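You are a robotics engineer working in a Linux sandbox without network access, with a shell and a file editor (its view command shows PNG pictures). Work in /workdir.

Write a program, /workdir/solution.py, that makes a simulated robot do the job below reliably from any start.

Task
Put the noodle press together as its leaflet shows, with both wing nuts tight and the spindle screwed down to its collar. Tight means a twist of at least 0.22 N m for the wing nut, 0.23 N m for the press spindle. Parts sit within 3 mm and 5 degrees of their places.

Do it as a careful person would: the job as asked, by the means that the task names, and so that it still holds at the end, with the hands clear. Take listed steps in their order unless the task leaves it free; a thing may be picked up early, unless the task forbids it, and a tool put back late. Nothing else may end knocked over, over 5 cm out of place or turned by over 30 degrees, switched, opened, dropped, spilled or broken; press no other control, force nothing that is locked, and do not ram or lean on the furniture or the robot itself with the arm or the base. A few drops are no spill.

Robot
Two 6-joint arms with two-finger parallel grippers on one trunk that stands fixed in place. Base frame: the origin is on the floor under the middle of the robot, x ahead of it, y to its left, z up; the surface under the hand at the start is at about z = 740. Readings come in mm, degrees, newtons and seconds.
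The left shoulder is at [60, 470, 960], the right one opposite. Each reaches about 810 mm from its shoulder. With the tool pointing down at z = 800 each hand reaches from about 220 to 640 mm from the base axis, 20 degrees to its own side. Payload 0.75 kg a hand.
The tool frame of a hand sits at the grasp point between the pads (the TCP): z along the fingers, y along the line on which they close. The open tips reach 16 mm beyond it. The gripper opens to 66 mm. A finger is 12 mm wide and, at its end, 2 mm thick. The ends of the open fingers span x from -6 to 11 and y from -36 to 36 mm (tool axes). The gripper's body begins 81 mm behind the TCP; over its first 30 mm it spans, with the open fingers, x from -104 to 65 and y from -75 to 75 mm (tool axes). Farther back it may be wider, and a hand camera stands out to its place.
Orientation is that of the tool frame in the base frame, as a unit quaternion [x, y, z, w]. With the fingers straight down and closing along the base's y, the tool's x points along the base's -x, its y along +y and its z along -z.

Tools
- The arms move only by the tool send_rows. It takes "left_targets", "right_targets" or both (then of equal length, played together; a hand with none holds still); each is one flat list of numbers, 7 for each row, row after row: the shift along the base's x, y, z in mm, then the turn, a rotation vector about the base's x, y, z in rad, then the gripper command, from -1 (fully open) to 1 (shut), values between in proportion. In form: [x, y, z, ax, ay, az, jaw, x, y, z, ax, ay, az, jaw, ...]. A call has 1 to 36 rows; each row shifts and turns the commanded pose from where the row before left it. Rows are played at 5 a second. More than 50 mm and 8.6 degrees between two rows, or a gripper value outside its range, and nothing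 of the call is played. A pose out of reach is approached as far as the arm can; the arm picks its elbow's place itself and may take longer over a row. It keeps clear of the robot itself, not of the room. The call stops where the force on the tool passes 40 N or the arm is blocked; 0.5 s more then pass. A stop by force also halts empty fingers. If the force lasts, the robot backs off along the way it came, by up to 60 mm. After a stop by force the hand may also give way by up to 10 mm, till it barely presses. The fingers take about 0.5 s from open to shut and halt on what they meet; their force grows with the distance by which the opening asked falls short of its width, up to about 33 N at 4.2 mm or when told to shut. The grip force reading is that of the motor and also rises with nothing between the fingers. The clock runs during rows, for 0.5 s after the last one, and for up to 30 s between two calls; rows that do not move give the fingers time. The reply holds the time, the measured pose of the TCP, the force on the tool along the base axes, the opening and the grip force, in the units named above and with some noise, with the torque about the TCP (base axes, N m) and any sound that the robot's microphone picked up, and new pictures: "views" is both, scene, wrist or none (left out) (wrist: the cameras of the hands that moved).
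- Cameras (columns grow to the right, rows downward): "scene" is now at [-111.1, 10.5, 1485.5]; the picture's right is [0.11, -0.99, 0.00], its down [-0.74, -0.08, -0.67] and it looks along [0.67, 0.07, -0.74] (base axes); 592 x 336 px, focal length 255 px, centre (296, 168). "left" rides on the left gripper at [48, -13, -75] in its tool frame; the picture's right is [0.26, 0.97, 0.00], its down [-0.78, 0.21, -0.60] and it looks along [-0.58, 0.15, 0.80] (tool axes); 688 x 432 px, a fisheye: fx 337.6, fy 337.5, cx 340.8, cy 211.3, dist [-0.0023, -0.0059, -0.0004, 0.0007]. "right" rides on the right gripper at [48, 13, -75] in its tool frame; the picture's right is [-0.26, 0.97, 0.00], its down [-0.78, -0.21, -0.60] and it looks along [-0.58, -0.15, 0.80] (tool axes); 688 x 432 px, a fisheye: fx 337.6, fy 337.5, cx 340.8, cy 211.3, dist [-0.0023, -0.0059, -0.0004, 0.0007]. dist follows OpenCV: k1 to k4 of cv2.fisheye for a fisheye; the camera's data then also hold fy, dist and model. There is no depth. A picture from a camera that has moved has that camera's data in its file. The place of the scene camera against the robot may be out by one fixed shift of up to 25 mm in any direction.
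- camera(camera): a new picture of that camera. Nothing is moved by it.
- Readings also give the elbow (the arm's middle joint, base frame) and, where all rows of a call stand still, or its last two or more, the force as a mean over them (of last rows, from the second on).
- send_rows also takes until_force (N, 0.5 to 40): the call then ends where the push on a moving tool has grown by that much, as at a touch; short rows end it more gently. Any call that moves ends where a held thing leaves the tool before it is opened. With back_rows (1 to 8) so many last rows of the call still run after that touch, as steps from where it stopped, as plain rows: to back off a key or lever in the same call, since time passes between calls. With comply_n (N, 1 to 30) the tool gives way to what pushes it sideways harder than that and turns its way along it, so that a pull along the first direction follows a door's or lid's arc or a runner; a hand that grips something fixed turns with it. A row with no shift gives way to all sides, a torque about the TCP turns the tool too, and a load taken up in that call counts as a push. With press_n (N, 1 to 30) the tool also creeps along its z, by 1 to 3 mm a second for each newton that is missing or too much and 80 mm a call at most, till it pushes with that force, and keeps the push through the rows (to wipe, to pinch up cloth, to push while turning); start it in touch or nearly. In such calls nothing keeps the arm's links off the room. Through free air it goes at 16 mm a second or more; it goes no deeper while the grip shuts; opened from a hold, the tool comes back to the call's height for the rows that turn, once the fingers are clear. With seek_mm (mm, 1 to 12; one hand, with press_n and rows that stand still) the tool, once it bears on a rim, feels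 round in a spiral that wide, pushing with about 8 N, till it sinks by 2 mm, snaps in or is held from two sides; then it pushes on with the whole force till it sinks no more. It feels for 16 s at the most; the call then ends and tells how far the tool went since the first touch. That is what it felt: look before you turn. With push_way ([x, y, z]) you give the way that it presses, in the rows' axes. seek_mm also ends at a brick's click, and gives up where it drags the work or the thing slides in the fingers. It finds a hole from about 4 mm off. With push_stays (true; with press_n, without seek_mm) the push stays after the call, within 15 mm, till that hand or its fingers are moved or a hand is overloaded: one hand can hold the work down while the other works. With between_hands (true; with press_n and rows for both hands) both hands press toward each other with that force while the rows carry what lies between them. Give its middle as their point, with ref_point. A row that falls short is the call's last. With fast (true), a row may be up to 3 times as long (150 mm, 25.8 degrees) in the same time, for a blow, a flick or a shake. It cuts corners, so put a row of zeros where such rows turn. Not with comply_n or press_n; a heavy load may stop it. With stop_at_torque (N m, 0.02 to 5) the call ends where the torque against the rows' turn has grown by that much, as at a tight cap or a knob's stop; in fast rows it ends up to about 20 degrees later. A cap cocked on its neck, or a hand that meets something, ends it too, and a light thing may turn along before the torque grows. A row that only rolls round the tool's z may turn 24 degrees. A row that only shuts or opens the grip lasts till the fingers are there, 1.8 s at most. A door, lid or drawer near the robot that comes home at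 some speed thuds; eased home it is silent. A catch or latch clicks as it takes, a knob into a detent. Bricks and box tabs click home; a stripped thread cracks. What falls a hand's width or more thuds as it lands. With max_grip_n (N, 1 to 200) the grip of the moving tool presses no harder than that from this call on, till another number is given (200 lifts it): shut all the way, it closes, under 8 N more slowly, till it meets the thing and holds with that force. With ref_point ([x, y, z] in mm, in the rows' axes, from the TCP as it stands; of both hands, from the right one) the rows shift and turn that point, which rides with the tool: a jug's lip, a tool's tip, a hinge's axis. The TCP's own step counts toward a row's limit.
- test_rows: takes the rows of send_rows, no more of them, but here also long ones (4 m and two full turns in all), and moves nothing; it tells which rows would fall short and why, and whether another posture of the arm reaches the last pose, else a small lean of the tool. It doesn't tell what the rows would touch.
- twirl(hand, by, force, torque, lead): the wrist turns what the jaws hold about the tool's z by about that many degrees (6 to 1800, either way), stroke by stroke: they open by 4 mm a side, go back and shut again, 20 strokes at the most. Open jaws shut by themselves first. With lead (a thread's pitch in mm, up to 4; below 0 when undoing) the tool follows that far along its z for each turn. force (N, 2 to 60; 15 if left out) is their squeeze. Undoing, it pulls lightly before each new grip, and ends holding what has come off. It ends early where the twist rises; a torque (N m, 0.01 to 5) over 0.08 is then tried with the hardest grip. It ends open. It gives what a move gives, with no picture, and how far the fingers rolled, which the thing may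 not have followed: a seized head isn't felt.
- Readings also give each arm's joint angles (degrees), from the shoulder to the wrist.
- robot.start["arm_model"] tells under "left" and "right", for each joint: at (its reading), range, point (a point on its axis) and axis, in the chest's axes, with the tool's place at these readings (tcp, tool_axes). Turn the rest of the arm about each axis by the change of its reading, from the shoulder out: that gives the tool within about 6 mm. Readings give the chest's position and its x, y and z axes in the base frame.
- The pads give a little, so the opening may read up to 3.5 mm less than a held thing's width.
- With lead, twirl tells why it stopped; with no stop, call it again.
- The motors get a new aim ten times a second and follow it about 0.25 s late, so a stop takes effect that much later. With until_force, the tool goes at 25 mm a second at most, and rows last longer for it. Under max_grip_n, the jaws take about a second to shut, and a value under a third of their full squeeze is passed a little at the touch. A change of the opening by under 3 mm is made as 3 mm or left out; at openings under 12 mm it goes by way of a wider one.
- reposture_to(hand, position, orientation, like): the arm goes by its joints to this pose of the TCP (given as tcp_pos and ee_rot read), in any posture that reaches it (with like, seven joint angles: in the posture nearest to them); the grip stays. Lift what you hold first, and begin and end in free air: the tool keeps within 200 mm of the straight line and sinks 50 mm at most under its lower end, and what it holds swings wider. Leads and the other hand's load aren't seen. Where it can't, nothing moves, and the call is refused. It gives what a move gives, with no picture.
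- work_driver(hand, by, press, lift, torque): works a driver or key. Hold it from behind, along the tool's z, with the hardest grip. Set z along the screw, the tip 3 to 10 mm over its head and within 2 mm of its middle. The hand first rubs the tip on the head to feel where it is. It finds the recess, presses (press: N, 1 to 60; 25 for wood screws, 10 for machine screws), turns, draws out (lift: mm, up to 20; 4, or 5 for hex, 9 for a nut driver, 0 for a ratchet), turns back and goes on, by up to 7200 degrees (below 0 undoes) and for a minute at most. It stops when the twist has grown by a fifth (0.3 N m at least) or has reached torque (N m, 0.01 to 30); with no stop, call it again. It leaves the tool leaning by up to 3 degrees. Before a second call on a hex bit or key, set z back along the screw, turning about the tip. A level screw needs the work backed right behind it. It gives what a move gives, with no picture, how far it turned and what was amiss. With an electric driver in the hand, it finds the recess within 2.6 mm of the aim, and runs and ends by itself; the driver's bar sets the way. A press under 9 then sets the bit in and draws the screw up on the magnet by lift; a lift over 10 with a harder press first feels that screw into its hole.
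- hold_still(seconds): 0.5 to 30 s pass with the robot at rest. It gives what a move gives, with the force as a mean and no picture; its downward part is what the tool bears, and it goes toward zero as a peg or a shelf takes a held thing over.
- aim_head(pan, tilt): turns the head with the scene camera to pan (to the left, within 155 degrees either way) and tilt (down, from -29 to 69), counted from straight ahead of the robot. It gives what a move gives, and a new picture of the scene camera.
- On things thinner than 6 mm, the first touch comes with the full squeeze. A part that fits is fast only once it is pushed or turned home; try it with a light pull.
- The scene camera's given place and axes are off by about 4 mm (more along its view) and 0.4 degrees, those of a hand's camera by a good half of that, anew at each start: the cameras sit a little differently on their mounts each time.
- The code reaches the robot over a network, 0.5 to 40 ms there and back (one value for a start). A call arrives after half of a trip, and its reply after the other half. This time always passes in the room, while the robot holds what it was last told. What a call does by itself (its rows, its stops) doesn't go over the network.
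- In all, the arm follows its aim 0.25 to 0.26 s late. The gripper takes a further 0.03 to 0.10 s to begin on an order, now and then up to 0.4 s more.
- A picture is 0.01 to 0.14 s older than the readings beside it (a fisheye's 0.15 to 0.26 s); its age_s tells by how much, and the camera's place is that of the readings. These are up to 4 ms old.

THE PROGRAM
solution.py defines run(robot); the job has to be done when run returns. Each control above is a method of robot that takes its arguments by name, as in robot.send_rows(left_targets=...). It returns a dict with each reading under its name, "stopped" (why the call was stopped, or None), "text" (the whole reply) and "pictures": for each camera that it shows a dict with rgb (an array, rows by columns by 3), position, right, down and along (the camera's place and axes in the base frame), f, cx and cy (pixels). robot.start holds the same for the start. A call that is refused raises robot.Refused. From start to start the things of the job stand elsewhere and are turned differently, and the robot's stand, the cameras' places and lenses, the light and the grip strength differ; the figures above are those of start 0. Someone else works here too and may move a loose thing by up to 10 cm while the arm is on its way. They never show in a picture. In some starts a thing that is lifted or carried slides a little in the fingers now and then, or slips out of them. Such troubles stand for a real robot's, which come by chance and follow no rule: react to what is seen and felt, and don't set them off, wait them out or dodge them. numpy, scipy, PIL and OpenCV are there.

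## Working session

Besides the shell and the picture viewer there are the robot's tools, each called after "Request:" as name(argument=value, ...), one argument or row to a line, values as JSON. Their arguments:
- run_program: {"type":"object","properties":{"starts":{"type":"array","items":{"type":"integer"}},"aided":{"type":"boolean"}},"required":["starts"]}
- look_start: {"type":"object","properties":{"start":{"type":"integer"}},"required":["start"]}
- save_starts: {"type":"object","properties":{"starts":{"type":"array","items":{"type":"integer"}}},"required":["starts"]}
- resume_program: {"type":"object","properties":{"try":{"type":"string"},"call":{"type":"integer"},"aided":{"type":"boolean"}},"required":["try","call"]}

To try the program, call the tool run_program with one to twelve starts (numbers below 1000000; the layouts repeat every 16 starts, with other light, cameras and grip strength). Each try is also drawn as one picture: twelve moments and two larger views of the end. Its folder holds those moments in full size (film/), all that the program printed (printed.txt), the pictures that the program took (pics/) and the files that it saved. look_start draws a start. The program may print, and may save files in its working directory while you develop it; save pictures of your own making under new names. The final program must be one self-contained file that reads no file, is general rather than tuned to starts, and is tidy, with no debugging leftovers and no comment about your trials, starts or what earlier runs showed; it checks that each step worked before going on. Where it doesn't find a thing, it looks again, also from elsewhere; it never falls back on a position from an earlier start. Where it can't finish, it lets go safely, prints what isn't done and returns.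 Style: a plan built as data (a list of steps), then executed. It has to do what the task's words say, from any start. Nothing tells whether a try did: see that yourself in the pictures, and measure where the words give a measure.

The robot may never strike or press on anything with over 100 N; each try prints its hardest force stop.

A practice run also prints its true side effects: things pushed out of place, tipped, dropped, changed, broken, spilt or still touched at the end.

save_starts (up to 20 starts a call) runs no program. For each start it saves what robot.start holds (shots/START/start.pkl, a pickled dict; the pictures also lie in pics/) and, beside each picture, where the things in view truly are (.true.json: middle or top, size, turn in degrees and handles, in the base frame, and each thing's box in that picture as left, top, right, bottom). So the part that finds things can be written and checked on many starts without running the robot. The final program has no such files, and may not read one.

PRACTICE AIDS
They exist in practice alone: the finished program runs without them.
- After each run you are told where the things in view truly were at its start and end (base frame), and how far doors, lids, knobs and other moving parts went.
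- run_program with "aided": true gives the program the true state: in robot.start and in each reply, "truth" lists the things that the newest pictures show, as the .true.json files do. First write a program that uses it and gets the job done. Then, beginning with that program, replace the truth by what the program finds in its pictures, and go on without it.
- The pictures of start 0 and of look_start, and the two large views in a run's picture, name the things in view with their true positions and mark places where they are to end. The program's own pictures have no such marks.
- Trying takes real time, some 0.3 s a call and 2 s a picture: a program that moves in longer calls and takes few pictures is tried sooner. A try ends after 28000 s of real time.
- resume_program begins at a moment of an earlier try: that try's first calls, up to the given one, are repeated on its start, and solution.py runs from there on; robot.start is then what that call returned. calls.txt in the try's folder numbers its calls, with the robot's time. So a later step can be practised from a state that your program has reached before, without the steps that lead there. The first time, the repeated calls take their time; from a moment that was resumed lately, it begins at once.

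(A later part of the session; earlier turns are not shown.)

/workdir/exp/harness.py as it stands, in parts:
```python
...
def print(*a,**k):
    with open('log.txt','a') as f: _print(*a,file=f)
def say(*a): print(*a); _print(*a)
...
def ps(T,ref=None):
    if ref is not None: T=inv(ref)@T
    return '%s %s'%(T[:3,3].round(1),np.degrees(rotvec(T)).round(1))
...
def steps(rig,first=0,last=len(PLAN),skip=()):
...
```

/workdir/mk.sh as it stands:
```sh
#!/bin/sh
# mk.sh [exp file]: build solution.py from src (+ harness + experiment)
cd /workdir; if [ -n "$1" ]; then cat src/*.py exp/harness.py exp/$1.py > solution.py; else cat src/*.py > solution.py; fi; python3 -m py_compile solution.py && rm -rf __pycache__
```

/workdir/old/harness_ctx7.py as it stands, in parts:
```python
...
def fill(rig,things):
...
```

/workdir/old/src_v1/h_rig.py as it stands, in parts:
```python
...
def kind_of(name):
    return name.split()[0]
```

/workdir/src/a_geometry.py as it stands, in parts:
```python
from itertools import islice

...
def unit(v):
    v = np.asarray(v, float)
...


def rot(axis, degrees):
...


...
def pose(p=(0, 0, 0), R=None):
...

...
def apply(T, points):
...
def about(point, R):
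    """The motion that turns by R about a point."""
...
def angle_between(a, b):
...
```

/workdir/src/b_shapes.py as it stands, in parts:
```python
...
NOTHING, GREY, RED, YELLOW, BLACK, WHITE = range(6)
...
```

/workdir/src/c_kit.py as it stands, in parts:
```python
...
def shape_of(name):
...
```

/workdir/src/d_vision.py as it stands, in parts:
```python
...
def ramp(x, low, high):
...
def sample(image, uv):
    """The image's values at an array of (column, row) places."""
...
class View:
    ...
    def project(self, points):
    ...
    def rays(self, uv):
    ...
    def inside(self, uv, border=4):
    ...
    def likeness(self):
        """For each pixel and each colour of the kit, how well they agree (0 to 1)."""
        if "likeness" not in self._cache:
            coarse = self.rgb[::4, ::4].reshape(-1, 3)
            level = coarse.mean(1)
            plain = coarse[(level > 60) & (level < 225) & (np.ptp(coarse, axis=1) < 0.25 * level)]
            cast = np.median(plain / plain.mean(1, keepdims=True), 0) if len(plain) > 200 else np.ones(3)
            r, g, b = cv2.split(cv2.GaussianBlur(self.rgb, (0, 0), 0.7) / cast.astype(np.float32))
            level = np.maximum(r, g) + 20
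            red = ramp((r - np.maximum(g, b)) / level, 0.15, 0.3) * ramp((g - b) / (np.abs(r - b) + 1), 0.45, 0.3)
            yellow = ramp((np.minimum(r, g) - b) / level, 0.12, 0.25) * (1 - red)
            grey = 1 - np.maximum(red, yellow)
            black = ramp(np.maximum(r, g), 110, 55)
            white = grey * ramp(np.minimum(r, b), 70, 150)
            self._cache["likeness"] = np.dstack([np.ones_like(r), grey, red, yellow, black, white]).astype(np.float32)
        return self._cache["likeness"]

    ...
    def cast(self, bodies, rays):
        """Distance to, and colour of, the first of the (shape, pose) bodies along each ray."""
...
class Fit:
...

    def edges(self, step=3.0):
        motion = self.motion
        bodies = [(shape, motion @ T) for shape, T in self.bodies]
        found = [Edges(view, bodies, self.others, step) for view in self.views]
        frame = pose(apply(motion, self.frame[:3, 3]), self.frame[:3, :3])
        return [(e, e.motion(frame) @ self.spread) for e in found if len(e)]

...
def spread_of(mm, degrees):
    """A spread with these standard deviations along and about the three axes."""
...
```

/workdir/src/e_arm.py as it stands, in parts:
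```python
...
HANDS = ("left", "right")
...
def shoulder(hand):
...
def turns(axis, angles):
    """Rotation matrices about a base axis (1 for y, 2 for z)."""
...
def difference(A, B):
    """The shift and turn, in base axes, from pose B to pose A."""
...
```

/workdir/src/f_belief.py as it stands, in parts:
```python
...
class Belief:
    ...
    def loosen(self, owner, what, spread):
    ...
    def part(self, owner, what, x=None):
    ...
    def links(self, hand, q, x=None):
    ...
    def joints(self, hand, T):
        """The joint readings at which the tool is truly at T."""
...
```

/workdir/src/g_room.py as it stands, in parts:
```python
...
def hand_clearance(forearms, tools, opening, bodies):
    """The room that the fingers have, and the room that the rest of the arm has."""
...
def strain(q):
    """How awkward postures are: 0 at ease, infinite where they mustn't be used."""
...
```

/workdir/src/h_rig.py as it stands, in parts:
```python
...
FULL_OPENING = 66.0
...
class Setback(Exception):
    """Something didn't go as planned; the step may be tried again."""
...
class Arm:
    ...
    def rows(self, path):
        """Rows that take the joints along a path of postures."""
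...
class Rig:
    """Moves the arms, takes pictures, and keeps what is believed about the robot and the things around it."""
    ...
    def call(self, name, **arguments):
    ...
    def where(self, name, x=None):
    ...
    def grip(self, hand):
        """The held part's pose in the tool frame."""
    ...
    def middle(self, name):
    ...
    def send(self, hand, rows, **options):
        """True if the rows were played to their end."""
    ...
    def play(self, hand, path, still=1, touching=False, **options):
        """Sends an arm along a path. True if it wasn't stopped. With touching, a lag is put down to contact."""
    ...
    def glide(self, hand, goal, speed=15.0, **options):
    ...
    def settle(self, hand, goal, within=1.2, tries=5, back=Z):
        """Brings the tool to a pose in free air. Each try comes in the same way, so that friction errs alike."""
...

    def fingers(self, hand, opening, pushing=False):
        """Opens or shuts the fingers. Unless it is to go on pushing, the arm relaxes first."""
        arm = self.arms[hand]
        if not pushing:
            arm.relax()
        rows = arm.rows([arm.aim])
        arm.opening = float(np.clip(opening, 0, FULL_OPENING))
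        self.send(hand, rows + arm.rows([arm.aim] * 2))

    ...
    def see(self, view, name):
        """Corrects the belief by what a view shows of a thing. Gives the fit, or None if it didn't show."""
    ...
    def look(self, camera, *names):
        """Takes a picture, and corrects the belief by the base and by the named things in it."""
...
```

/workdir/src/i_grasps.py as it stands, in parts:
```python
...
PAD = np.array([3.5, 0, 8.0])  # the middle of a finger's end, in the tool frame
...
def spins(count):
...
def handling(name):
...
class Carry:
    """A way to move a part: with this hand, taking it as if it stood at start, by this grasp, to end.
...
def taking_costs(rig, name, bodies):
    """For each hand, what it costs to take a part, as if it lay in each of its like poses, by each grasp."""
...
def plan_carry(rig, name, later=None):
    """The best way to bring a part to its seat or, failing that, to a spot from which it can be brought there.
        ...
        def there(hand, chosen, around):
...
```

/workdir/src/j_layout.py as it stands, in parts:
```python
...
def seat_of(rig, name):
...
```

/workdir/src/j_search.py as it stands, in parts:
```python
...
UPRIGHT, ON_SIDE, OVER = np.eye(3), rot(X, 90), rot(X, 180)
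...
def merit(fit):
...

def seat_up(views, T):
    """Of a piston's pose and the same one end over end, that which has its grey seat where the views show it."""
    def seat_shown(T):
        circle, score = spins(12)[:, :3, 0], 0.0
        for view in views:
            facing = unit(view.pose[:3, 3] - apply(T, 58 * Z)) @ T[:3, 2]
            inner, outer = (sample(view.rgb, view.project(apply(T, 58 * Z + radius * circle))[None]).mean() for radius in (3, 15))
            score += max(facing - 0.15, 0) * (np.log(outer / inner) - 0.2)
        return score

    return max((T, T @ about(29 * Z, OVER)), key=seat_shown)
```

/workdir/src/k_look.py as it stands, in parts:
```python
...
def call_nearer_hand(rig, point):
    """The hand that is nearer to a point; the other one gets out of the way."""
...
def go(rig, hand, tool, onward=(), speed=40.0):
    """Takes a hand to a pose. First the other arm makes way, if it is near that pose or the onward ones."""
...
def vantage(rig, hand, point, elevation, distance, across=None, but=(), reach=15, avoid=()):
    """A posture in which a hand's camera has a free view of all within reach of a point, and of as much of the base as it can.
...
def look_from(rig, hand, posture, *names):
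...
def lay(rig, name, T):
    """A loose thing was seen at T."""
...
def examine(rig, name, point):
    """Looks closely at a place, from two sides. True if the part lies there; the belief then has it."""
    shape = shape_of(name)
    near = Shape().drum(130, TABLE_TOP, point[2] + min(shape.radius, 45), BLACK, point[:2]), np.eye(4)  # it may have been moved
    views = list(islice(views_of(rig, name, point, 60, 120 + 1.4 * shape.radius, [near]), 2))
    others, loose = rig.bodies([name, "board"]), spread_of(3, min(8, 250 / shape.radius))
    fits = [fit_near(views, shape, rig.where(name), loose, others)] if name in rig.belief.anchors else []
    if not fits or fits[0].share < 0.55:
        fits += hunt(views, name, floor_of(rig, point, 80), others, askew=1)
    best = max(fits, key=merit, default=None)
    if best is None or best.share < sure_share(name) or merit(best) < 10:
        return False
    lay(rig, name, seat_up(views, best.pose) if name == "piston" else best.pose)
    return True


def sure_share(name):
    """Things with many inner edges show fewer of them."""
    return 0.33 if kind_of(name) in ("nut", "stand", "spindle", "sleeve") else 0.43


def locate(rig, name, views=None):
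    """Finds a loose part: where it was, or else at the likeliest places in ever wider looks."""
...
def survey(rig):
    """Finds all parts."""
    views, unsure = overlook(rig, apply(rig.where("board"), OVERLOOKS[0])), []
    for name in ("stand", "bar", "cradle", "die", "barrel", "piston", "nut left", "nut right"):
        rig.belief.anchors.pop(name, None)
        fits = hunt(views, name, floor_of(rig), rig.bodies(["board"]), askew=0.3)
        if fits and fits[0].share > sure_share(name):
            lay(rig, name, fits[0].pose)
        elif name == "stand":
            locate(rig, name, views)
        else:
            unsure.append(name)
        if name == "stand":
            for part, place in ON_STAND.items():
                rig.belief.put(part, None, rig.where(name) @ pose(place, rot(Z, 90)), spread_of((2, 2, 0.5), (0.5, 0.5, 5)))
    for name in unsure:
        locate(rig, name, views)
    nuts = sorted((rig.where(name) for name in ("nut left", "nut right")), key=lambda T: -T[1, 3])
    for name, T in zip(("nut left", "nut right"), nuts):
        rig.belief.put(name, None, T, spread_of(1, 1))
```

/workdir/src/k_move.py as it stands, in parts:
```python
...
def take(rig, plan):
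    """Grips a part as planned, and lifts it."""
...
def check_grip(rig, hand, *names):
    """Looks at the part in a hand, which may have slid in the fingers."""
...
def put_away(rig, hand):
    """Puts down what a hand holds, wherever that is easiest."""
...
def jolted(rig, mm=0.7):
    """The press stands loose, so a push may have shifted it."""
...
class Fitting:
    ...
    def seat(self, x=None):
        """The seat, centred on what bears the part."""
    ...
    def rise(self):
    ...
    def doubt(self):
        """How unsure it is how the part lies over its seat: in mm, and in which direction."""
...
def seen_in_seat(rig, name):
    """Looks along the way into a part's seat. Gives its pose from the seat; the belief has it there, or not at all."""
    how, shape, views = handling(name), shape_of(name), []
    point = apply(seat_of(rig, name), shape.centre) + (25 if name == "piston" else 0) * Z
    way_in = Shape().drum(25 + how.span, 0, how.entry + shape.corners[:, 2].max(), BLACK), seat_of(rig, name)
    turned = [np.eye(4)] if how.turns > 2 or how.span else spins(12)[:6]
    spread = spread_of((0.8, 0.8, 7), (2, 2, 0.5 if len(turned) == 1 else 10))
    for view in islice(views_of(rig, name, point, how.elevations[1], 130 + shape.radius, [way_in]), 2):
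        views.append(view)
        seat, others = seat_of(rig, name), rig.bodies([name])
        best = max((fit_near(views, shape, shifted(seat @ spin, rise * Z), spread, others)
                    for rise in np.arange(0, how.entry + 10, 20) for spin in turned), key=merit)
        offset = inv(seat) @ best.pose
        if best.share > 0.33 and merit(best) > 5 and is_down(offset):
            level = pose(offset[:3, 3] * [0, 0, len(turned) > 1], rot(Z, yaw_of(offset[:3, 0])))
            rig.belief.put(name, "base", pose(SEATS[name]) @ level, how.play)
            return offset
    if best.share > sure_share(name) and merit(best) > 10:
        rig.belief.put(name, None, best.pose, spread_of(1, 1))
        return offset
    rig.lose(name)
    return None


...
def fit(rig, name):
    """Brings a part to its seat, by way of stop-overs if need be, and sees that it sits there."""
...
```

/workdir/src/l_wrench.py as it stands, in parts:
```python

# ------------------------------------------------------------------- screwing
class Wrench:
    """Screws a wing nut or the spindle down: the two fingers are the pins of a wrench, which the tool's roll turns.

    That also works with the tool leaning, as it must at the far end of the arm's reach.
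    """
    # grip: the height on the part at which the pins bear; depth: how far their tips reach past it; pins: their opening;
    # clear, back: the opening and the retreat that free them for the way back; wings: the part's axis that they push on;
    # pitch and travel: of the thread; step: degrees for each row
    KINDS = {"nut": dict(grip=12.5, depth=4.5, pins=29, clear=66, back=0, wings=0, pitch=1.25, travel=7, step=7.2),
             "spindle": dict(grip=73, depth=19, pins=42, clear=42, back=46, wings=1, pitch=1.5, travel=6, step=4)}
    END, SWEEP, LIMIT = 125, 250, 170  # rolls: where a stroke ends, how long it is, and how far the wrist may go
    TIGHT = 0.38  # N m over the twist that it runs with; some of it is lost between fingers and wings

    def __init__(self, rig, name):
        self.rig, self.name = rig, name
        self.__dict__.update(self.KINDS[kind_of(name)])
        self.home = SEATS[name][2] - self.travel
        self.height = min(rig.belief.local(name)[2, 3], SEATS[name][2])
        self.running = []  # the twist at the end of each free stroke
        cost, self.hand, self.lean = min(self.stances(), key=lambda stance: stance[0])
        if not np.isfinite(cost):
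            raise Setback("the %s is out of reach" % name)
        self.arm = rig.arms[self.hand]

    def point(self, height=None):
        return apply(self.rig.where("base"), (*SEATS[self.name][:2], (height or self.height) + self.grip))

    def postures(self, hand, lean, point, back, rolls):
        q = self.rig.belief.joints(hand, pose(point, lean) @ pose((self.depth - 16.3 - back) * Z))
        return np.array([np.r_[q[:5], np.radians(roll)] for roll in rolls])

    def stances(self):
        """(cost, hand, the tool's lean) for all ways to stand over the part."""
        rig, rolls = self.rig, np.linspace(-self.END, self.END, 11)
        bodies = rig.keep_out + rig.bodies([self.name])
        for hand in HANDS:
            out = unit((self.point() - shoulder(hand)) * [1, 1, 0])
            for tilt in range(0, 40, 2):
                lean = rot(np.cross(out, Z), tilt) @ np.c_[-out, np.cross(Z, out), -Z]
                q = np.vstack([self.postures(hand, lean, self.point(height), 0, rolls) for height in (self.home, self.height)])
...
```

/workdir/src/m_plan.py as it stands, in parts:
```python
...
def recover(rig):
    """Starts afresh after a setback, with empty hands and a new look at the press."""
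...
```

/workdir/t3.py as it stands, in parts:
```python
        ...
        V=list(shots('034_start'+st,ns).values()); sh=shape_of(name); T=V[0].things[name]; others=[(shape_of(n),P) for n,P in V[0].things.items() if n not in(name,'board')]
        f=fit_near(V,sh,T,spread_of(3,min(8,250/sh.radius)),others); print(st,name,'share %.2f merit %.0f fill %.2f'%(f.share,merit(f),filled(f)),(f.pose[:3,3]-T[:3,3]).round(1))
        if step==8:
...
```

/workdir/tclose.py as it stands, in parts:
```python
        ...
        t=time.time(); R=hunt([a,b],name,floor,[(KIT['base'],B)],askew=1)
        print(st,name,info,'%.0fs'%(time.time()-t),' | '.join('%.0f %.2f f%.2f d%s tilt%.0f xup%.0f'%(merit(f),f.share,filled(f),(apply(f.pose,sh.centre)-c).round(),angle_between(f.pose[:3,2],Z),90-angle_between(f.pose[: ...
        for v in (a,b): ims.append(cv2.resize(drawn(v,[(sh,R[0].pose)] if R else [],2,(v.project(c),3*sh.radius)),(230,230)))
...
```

View /workdir/pics/a.png

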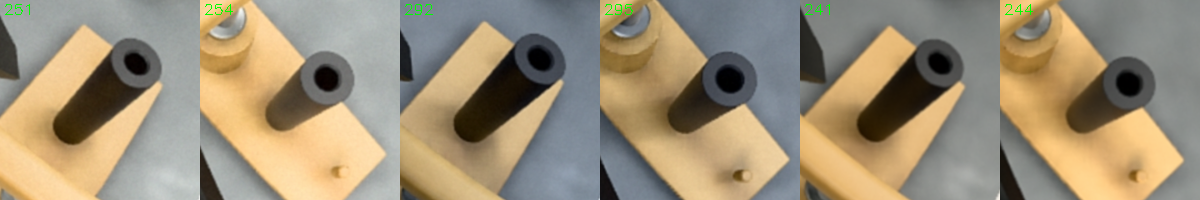

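```bash
cd /workdir && cp -r src old/src_ctx8 && python3 - <<'EOF'
import re
def sub(f,a,b):
    s=open(f).read(); assert s.count(a)==1,(f,a,s.count(a)); open(f,'w').write(s.replace(a,b))
sub('src/d_vision.py','''            r, g, b = cv2.split(''','''            bright = max(np.percentile(level, 60), 120)
            r, g, b = cv2.split(''')
sub('src/d_vision.py','black = ramp(np.maximum(r, g), 110, 55)','black = ramp(np.maximum(r, g) / bright, 0.92, 0.55)')
sub('src/d_vision.py','''    def edges(self, step=3.0):
        motion''','''    def fill(self):
        """How much of the first body's area in the views is in sight and has its colour."""
        shape, agreeing, area = self.bodies[0][0], 0.0, 1
        points = apply(self.pose, np.random.default_rng(0).uniform(shape.corners.min(0), shape.corners.max(0), (400, 3)))
        for view in self.views:
            uv = view.project(points)
            depth, colour = view.cast([(shape, self.pose)], view.rays(uv))
            shown = view.inside(uv) & (depth < view.cast([*self.others, *view.blockers], view.rays(uv))[0])
            column, row = np.rint(uv[shown]).astype(int).T
            agreeing, area = agreeing + view.likeness()[row, column, colour[shown]].sum(), area + np.isfinite(depth).sum()
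        return agreeing / area

    def edges(self, step=3.0):
        motion''')
s=open('src/j_search.py').read(); s=s[:s.index('def seat_up')]+'''def seat_mark(views, T):
    """How plainly the views show the round, bluish steel seat on top of a piston at T. Below 0, that end is seen to be bare."""
    circle, marks = spins(24)[:, :3, 0], []
    centres = np.array([[(x, y, 58)] for x in range(-4, 5) for y in range(-4, 5)])
    for view in views:
        to_eye = view.pose[:3, 3] - apply(T, 58 * Z)
        if unit(to_eye) @ T[:3, 2] > 0.45 and np.linalg.norm(to_eye) < 280 and view.inside(view.project(apply(T, 58 * Z)), 20):
            inner, outer = (sample(view.rgb, view.project(apply(T, centres + radius * circle))) for radius in (6, 9.5))
            step = np.median(np.log((outer + 5) / (inner + 5)), 1)
            mark = np.max(step[:, 0] - step[:, 2] + 0.3 * np.abs(step.mean(1))) - 0.028
            marks.append(max(mark, 0) if np.median(outer.min(-1)) > 243 else mark)  # glare may hide it
    return max(marks, default=0.0)
'''; open('src/j_search.py','w').write(s)
sub('src/k_look.py','''    best = max(fits, key=merit, default=None)
    if best is None or best.share < sure_share(name) or merit(best) < 10:
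        return False
    lay(rig, name, seat_up(views, best.pose) if name == "piston" else best.pose)
    return True
''','''    fits = [fit for fit in fits if is_sure(name, fit)]
    if fits:
        lay(rig, name, max(fits, key=merit).pose)
        if name == "piston":
            tell_ends_apart(rig, views)
    return bool(fits)


def tell_ends_apart(rig, views):
    """Finds out which end of the piston has the seat. If it lies, a hand looks at both."""
    flips, axis = (np.eye(4), about(29 * Z, OVER)), rig.where("piston")[:3, 2]
    for side in (1, -1) if abs(axis[2]) < 0.5 else ():
        point = rig.middle("piston") + 42 * side * axis
        hand = call_nearer_hand(rig, point)
        views.append(look_from(rig, hand, vantage(rig, hand, point, 35, 130, np.cross(axis, Z)), "board"))
        rig.belief.loosen("piston", "pose", spread_of(2, 2))
        rig.see(views[-1], "piston")
    lay(rig, "piston", max((rig.where("piston") @ flip for flip in flips), key=lambda T: seat_mark(views, T)))
''')
sub('src/k_look.py','''def sure_share(name):
    """Things with many inner edges show fewer of them."""
    return 0.33 if kind_of(name) in ("nut", "stand", "spindle", "sleeve") else 0.43
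''','''def is_sure(name, fit):
    """Whether a fit is the part itself. The more telling its colour, the fewer of its edges have to show."""
    telling = shape_of(name).solids[0][3] not in (GREY, WHITE)
    return fit.support > 20 and fit.share > (0.27 if telling else 0.38) and fit.fill() > max(0.45, 1.65 - 2.5 * fit.share - 0.3 * telling)
''')
sub('src/k_look.py','if fits and fits[0].share > sure_share(name):','if fits and is_sure(name, fits[0]):')
sub('src/k_move.py','if best.share > sure_share(name) and merit(best) > 10:','if best.share > 0.38 and merit(best) > 10:')
sub('src/h_rig.py','''    def fingers(self, hand, opening, pushing=False):''','''    def anchor(self, hand):
        """In free air: sends the arm to the very pose that the rows are believed to count from. A stop leaves that in doubt."""
        asked = self.arms[hand].asked
        with suppress(self.robot.Refused):
            self.call("reposture_to", hand=hand, position=asked[:3, 3].tolist(), like=list(self.reply[hand + "_joint angles"]),
                      orientation=Rotation.from_matrix(asked[:3, :3]).as_quat().tolist())

    def fingers(self, hand, opening, pushing=False, force=200):''')
sub('src/h_rig.py','self.send(hand, rows + arm.rows([arm.aim] * 2))','self.send(hand, rows + arm.rows([arm.aim] * 2), max_grip_n=force)')
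sub('src/a_geometry.py','from itertools import islice','from contextlib import suppress\nfrom itertools import islice')
open('src/l_wrench.py','w').write('''

# ------------------------------------------------------------------- screwing
class Wrench:
    """Screws a wing nut or the spindle down: the two fingers are the pins of a wrench, which the tool's roll turns.

    That also works with the tool leaning, as it must at the far end of the arm's reach.
    """
    # grip: the height on the part, once it is down, at which the pins bear; depth: how far their tips reach past it;
    # pins: their opening; clear, back: the opening and the retreat that free them for the way back;
    # wings: the part's axis that they push on; pitch and travel: of the thread; step: degrees for each row
    KINDS = {"nut": dict(grip=12.5, depth=2.5, pins=26, clear=34, back=30, wings=0, pitch=1.25, travel=7, step=7.2),
             "spindle": dict(grip=75, depth=19, pins=42, clear=42, back=50, wings=1, pitch=1.5, travel=6, step=4)}
    END, SWEEP, LIMIT = 125, 250, 170  # rolls: where a stroke ends, how long it is, and how far the wrist may go
    TIGHT = 0.38  # N m over the twist that it runs with; some of it is lost between fingers and wings

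    def __init__(self, rig, name):
        self.rig, self.name = rig, name
        self.__dict__.update(self.KINDS[kind_of(name)])
        self.running = []  # the twist at the end of each free stroke
        cost, self.hand, self.lean = min(self.stances(), key=lambda stance: stance[0])
        if not np.isfinite(cost):
            raise Setback("the %s is out of reach" % name)
        self.arm = rig.arms[self.hand]

    def point(self):
        return apply(seat_of(self.rig, self.name), (self.grip - self.travel) * Z)

    def postures(self, hand, lean, back, rolls):
        q = self.rig.belief.joints(hand, pose(self.point(), lean) @ pose((self.depth - 16.3 - back) * Z))
        return np.array([np.r_[q[:5], np.radians(roll)] for roll in rolls])

    def stances(self):
        """(cost, hand, the tool's lean) for all ways to stand over the part."""
        rig, rolls = self.rig, np.linspace(-self.END, self.END, 11)
        bodies = rig.keep_out + rig.bodies([self.name])
        for hand in HANDS:
            out = unit((self.point() - shoulder(hand)) * [1, 1, 0])
            for tilt in range(0, 40, 2):
                lean = rot(np.cross(out, Z), tilt) @ np.c_[-out, np.cross(Z, out), -Z]
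                q = np.vstack([self.postures(hand, lean, back, rolls) for back in (0, self.back + 15)])
                room = hand_clearance(*rig.belief.links(hand, q), self.clear, bodies).min()
                yield strain(q).max() + (tilt / 15) ** 2 + np.exp(-max(room, -3) / 3), hand, lean

    def posture(self, roll, back=0.0):
        return self.postures(self.hand, self.lean, back, [roll])[0]

    def tool(self, roll, back=0.0):
        return self.rig.belief.tool(self.hand, self.posture(roll, back))

    def rolled(self):
        return np.degrees(self.arm.aim[5])

    def twist(self):
        return -np.array(self.rig.reply[self.hand + "_wrist_torque"]) @ self.rig.tool(self.hand)[:3, 2]

    def roll(self, to, step, **options):
        rolls = np.linspace(self.rolled(), to, 1 + max(1, int(np.ceil(abs(to - self.rolled()) / step))))[1:]
        return self.rig.play(self.hand, [np.r_[self.arm.aim[:5], np.radians(roll)] for roll in rolls], touching=True, **options)

    def across(self):
        """The roll at which the fingers stand on either side of the part's wings."""
        wings = self.rig.where(self.name)[:3, self.wings]
        return min(range(-165, 15, 5), key=lambda roll: abs(self.tool(roll)[:3, 1] @ wings))

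    def approach(self):
        rig, hand = self.rig, self.hand
        self.arm.opening = FULL_OPENING
        go(rig, hand, self.tool(self.across(), self.back + 15), [self.tool(roll) for roll in np.linspace(-self.END, self.END, 7)])
        rig.anchor(hand)
        rig.belief.loosen(self.name, "pose", spread_of((0.3, 0.3, 0.5), (0.3, 0.3, 10)))
        rig.look(hand, self.name)
        self.arm.opening = self.clear
        rig.settle(hand, self.tool(self.across(), self.back), 1.5, 3, -self.lean[:, 2])

    def engage(self):
        """Brings the pins down between the wings. True if they got there."""
        rig, arm = self.rig, self.arm
        if not rig.glide(self.hand, self.tool(self.rolled()), 12.0, touching=True):
            return False
        arm.side, arm.opening = np.zeros(6), self.pins
        if not rig.play(self.hand, [], still=2):
            return False
        return arm.width < self.pins + 4 and np.linalg.norm(difference(rig.tool(self.hand), self.tool(self.rolled()))[:3]) < 9

    def release(self):
        """Takes the pins off the wings, and up."""
        self.roll(self.rolled() - 24, 12)
        self.arm.opening = self.clear
        self.rig.glide(self.hand, self.tool(self.rolled(), self.back), 14.0, touching=True)

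    def tighten(self):
        """Turns on in small steps from where the twist began to rise. True if the part became tight."""
        free = np.clip(np.median(self.running or [0.15]), 0.08, 0.22)
        self.arm.aim = self.posture(self.rolled())
        for count in range(50):
            self.roll(self.rolled() + 1.3, 2)
            if self.twist() > free + self.TIGHT:
                return True
            if self.rolled() > self.LIMIT or count > 6 and self.twist() < free + 0.08:
                break
        return False

    def run(self):
        """True if the part became tight; False if the pins lost it on the way."""
        self.approach()
        tight = False
        for _ in range(int(2 * self.travel / self.pitch) + 6):
            engaged = self.engage()
            runs = engaged and self.roll(self.END, self.step, stop_at_torque=0.16)
            if runs:
                self.running.append(self.twist())
            elif engaged:
                tight = self.tighten()
            self.release()
            if not runs:
                break
            self.roll(self.END - self.SWEEP, 22)
            self.arm.bias[:5] += 0.3 * (self.arm.aim - self.arm.q)[:5]
        self.rig.glide(self.hand, self.tool(self.rolled(), self.back + 15), 12.0)
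        jolted(self.rig)
        return tight


def screw(rig, name):
    """Puts a nut or the spindle on its thread, screws it tight, and sees that it is all the way down."""
    fit(rig, name)
    wrench = Wrench(rig, name)
    for _ in range(5):
        if wrench.run():
            break
        fit(rig, name)
    else:
        raise Setback("the %s didn't become tight" % name)
    offset = seen_in_seat(rig, name)
    if offset is None or offset[2, 3] > 2.5 - wrench.travel:
        raise Setback("the %s is tight, but not down" % name)
''')
EOF
head -12 src/a_geometry.py; sed -i "s/print(st,name,'share %.2f merit %.0f fill %.2f'%(f.share,merit(f),filled(f))/print(st,name,'share %.2f merit %.0f fill %.2f'%(f.share,merit(f),f.fill()),is_sure(name,f)/" t3.py; python3 t3.py
```

```text
from contextlib import suppress
from itertools import islice

import cv2
import numpy as np
from scipy.spatial import ConvexHull, cKDTree
from scipy.spatial.transform import Rotation

# ------------------------------------------------------------------ geometry
# Lengths are in mm. A pose is a 4 x 4 matrix.
X, Y, Z = np.eye(3)

14 sleeve left share 0.49 merit 46 fill 0.87 True [-0.3  0.2 -2.2]
14 sleeve right share 0.47 merit 42 fill 0.91 True [-0.5  0.1 -1.8]
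13 sleeve left share 0.60 merit 71 fill 0.96 True [-1.3  1.4 -0.9]
13 sleeve right share 0.55 merit 61 fill 0.94 True [-0.7  1.  -0.8]
13 spindle share 0.58 merit 83 fill 0.80 True [-0.9  0.  -1.5]
10 sleeve left share 0.58 merit 64 fill 0.93 True [-0.3  0.8 -2. ]
10 sleeve right share 0.51 merit 50 fill 0.94 True [ 0.4  1.7 -1.6]
10 spindle share 0.56 merit 61 fill 0.84 True [-0.1  0.3 -1.6]
```

```bash
cd /workdir && python3 - <<'EOF'
s=open('src/d_vision.py').read()
a=s.index('    def fill(self):'); b=s.index('    def edges(self, step=3.0):\n        motion')
s=s[:a]+'''    def fill(self):
        """How much of the first body is in sight and has its colour, in the view that shows it best."""
        shape, shares = self.bodies[0][0], []
        points = apply(self.pose, np.random.default_rng(0).uniform(shape.corners.min(0), shape.corners.max(0), (400, 3)))
        for view in self.views:
            uv, rays = view.project(points), unit(points - view.pose[:3, 3])
            depth, colour = view.cast([(shape, self.pose)], rays)
            shown = view.inside(uv) & (depth < view.cast([*self.others, *view.blockers], rays)[0])
            column, row = np.rint(uv[shown]).astype(int).T
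            shares.append(view.likeness()[row, column, colour[shown]].sum() / (np.isfinite(depth).sum() + 1))
        return max(shares)

'''+s[b:]
open('src/d_vision.py','w').write(s)
EOF
cat > exp/n1.py <<'EOF'
def main(robot):
    rig=Rig(robot); steps(rig,0,2); rnd=np.random.default_rng(int(abs(rig.where('board')[0,3]*100)))
    _f=Rig.fingers; mode={}
    def fingers(self,hand,opening,pushing=False,force=200):
        if opening==0 and mode['gentle']:
            _f(self,hand,0,pushing,6); mode['w1']=self.arms[hand].width
            if self.arms[hand].width<8: return
        _f(self,hand,opening,pushing,force); mode['w2']=self.arms[hand].width if opening==0 else mode.get('w2')
    Rig.fingers=fingers
    out=[]
    for k in range(10):
        name=('nut left','nut right')[k%2]; mode.update(gentle=rnd.random()<0.5,w1=0,w2=0)
        try:
            locate(rig,name); how=handling(name); T=rig.where(name)
            if k<2: plan=plan_carry(rig,name)
            else:
                costs=taking_costs(rig,name,rig.keep_out+rig.bodies([name])); hand=min(HANDS,key=lambda h:costs[h].min()); c=costs[hand].min(0)-how.grasps['cost']*0.5
                tilts=np.array([angle_between((T@how.likes[s]@g['tool'])[:3,2],-Z) for s,g in zip(costs[hand].argmin(0),how.grasps)])
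                want=rnd.choice([0,10,20,35,50]); c=c+np.abs(tilts-want)/10+0.6*rnd.random(len(c)); j=c.argmin()
                plan=Carry(c[j],name,hand,T@how.likes[costs[hand][:,j].argmin()],how.grasps[j],T)
            G=plan.start@plan.grasp['tool']; g=plan.grasp['tool']; pt=apply(g,PAD)
            s='T%d z%.0f up%.0f roll%+.0f | w%.0f y%+.0f tilt%.0f lean%.0f incl%+.0f skew%.0f %s'%(k,rig.middle(name)[2],angle_between(T[:3,2],Z),90-angle_between(T[:3,0],Z),plan.grasp['width'],pt[1],angle_between(G[:3,2],-Z),angle_between(g[:3,2],-Z),np.sign(G[:3,1]@T[:3,0])*(90-angle_between(G[:3,1],Z)),min(angle_between(g[:3,1],X),angle_between(g[:3,1],-X)),'gentle' if mode['gentle'] else 'full')
            try:
                take(rig,plan); want=rig.grip(plan.hand); check_grip(rig,plan.hand)
                s+=' OK w%.1f/%.1f off %s'%(mode['w1'],mode['w2'],ps(pose(-PAD)@rig.grip(plan.hand)@plan.grasp['tool']@pose(PAD)))
                put_away(rig,plan.hand)
            except Setback as e:
                s+=' FAIL w%.1f/%.1f %s'%(mode['w1'],mode['w2'] or 0,str(e)[:25]); recover(rig)
            print('TRIAL',s); out.append('F' if 'FAIL' in s else 'o')
        except Setback as e:
            print('TRIAL',k,'setback',e); out.append('S'); recover(rig)
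    say(''.join(out))
EOF
./mk.sh n1; sed -i "s/print(st,name,info,'%.0fs'%(time.time()-t),' | '.join('%.0f %.2f f%.2f d%s tilt%.0f xup%.0f'%(merit(f),f.share,filled(f),/print(st,name,info,' | '.join('%s %.0f %.2f f%.2f d%s tilt%.0f xup%.0f'%(is_sure(name,f),f.support,f.share,f.fill(),/" tclose.py; (timeout 500 python3 tclose.py 3 11 14 15 | cut -c1-150)
```

```text
3 nut right y-118 t90 True 179 0.54 f0.99 d[-0. -1. -2.] tilt91 xup0 | True 177 0.53 f0.99 d[-0. -1. -2.] tilt91 xup0
3 nut left y-109 t124 True 150 0.45 f1.00 d[-2.  1. -1.] tilt125 xup-1 | True 150 0.45 f1.00 d[-2.  1. -1.] tilt125 xup-1
11 nut right y176 t90 True 126 0.37 f0.71 d[-0. -1. -2.] tilt91 xup0 | True 125 0.37 f0.71 d[-0. -1. -2.] tilt91 xup0
11 nut left y60 t79 True 130 0.40 f0.96 d[-1.  0. -3.] tilt79 xup23 | False 36 0.39 f0.40 d[-46.  11.  -7.] tilt90 xup23
11 piston  True 181 0.52 f0.96 d[-1.  3. -1.] tilt88 xup-0 | True 180 0.52 f0.96 d[-1.  3. -1.] tilt88 xup0
14 nut right y97 t88 True 179 0.52 f0.95 d[-0. -2. -2.] tilt88 xup24 | True 178 0.51 f0.95 d[-0. -2. -2.] tilt88 xup24
14 nut left y-86 t90 True 152 0.49 f0.95 d[ 0.  1. -3.] tilt91 xup-0 | False 52 0.20 f0.78 d[-1. 14. -9.] tilt89 xup-50
14 die  True 375 0.49 f0.76 d[-2. -0. -3.] tilt25 xup14 | True 239 0.40 f0.75 d[-3.  1.  3.] tilt156 xup19
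15 nut right y63 t86 True 189 0.55 f0.99 d[-1.  1. -2.] tilt86 xup20 | True 187 0.54 f0.99 d[-1.  1. -2.] tilt86 xup20
15 nut left y101 t90 True 179 0.55 f0.93 d[-1. -1. -3.] tilt89 xup-1 | False 49 0.20 f0.70 d[  2. -13. -10.] tilt91 xup-56
```

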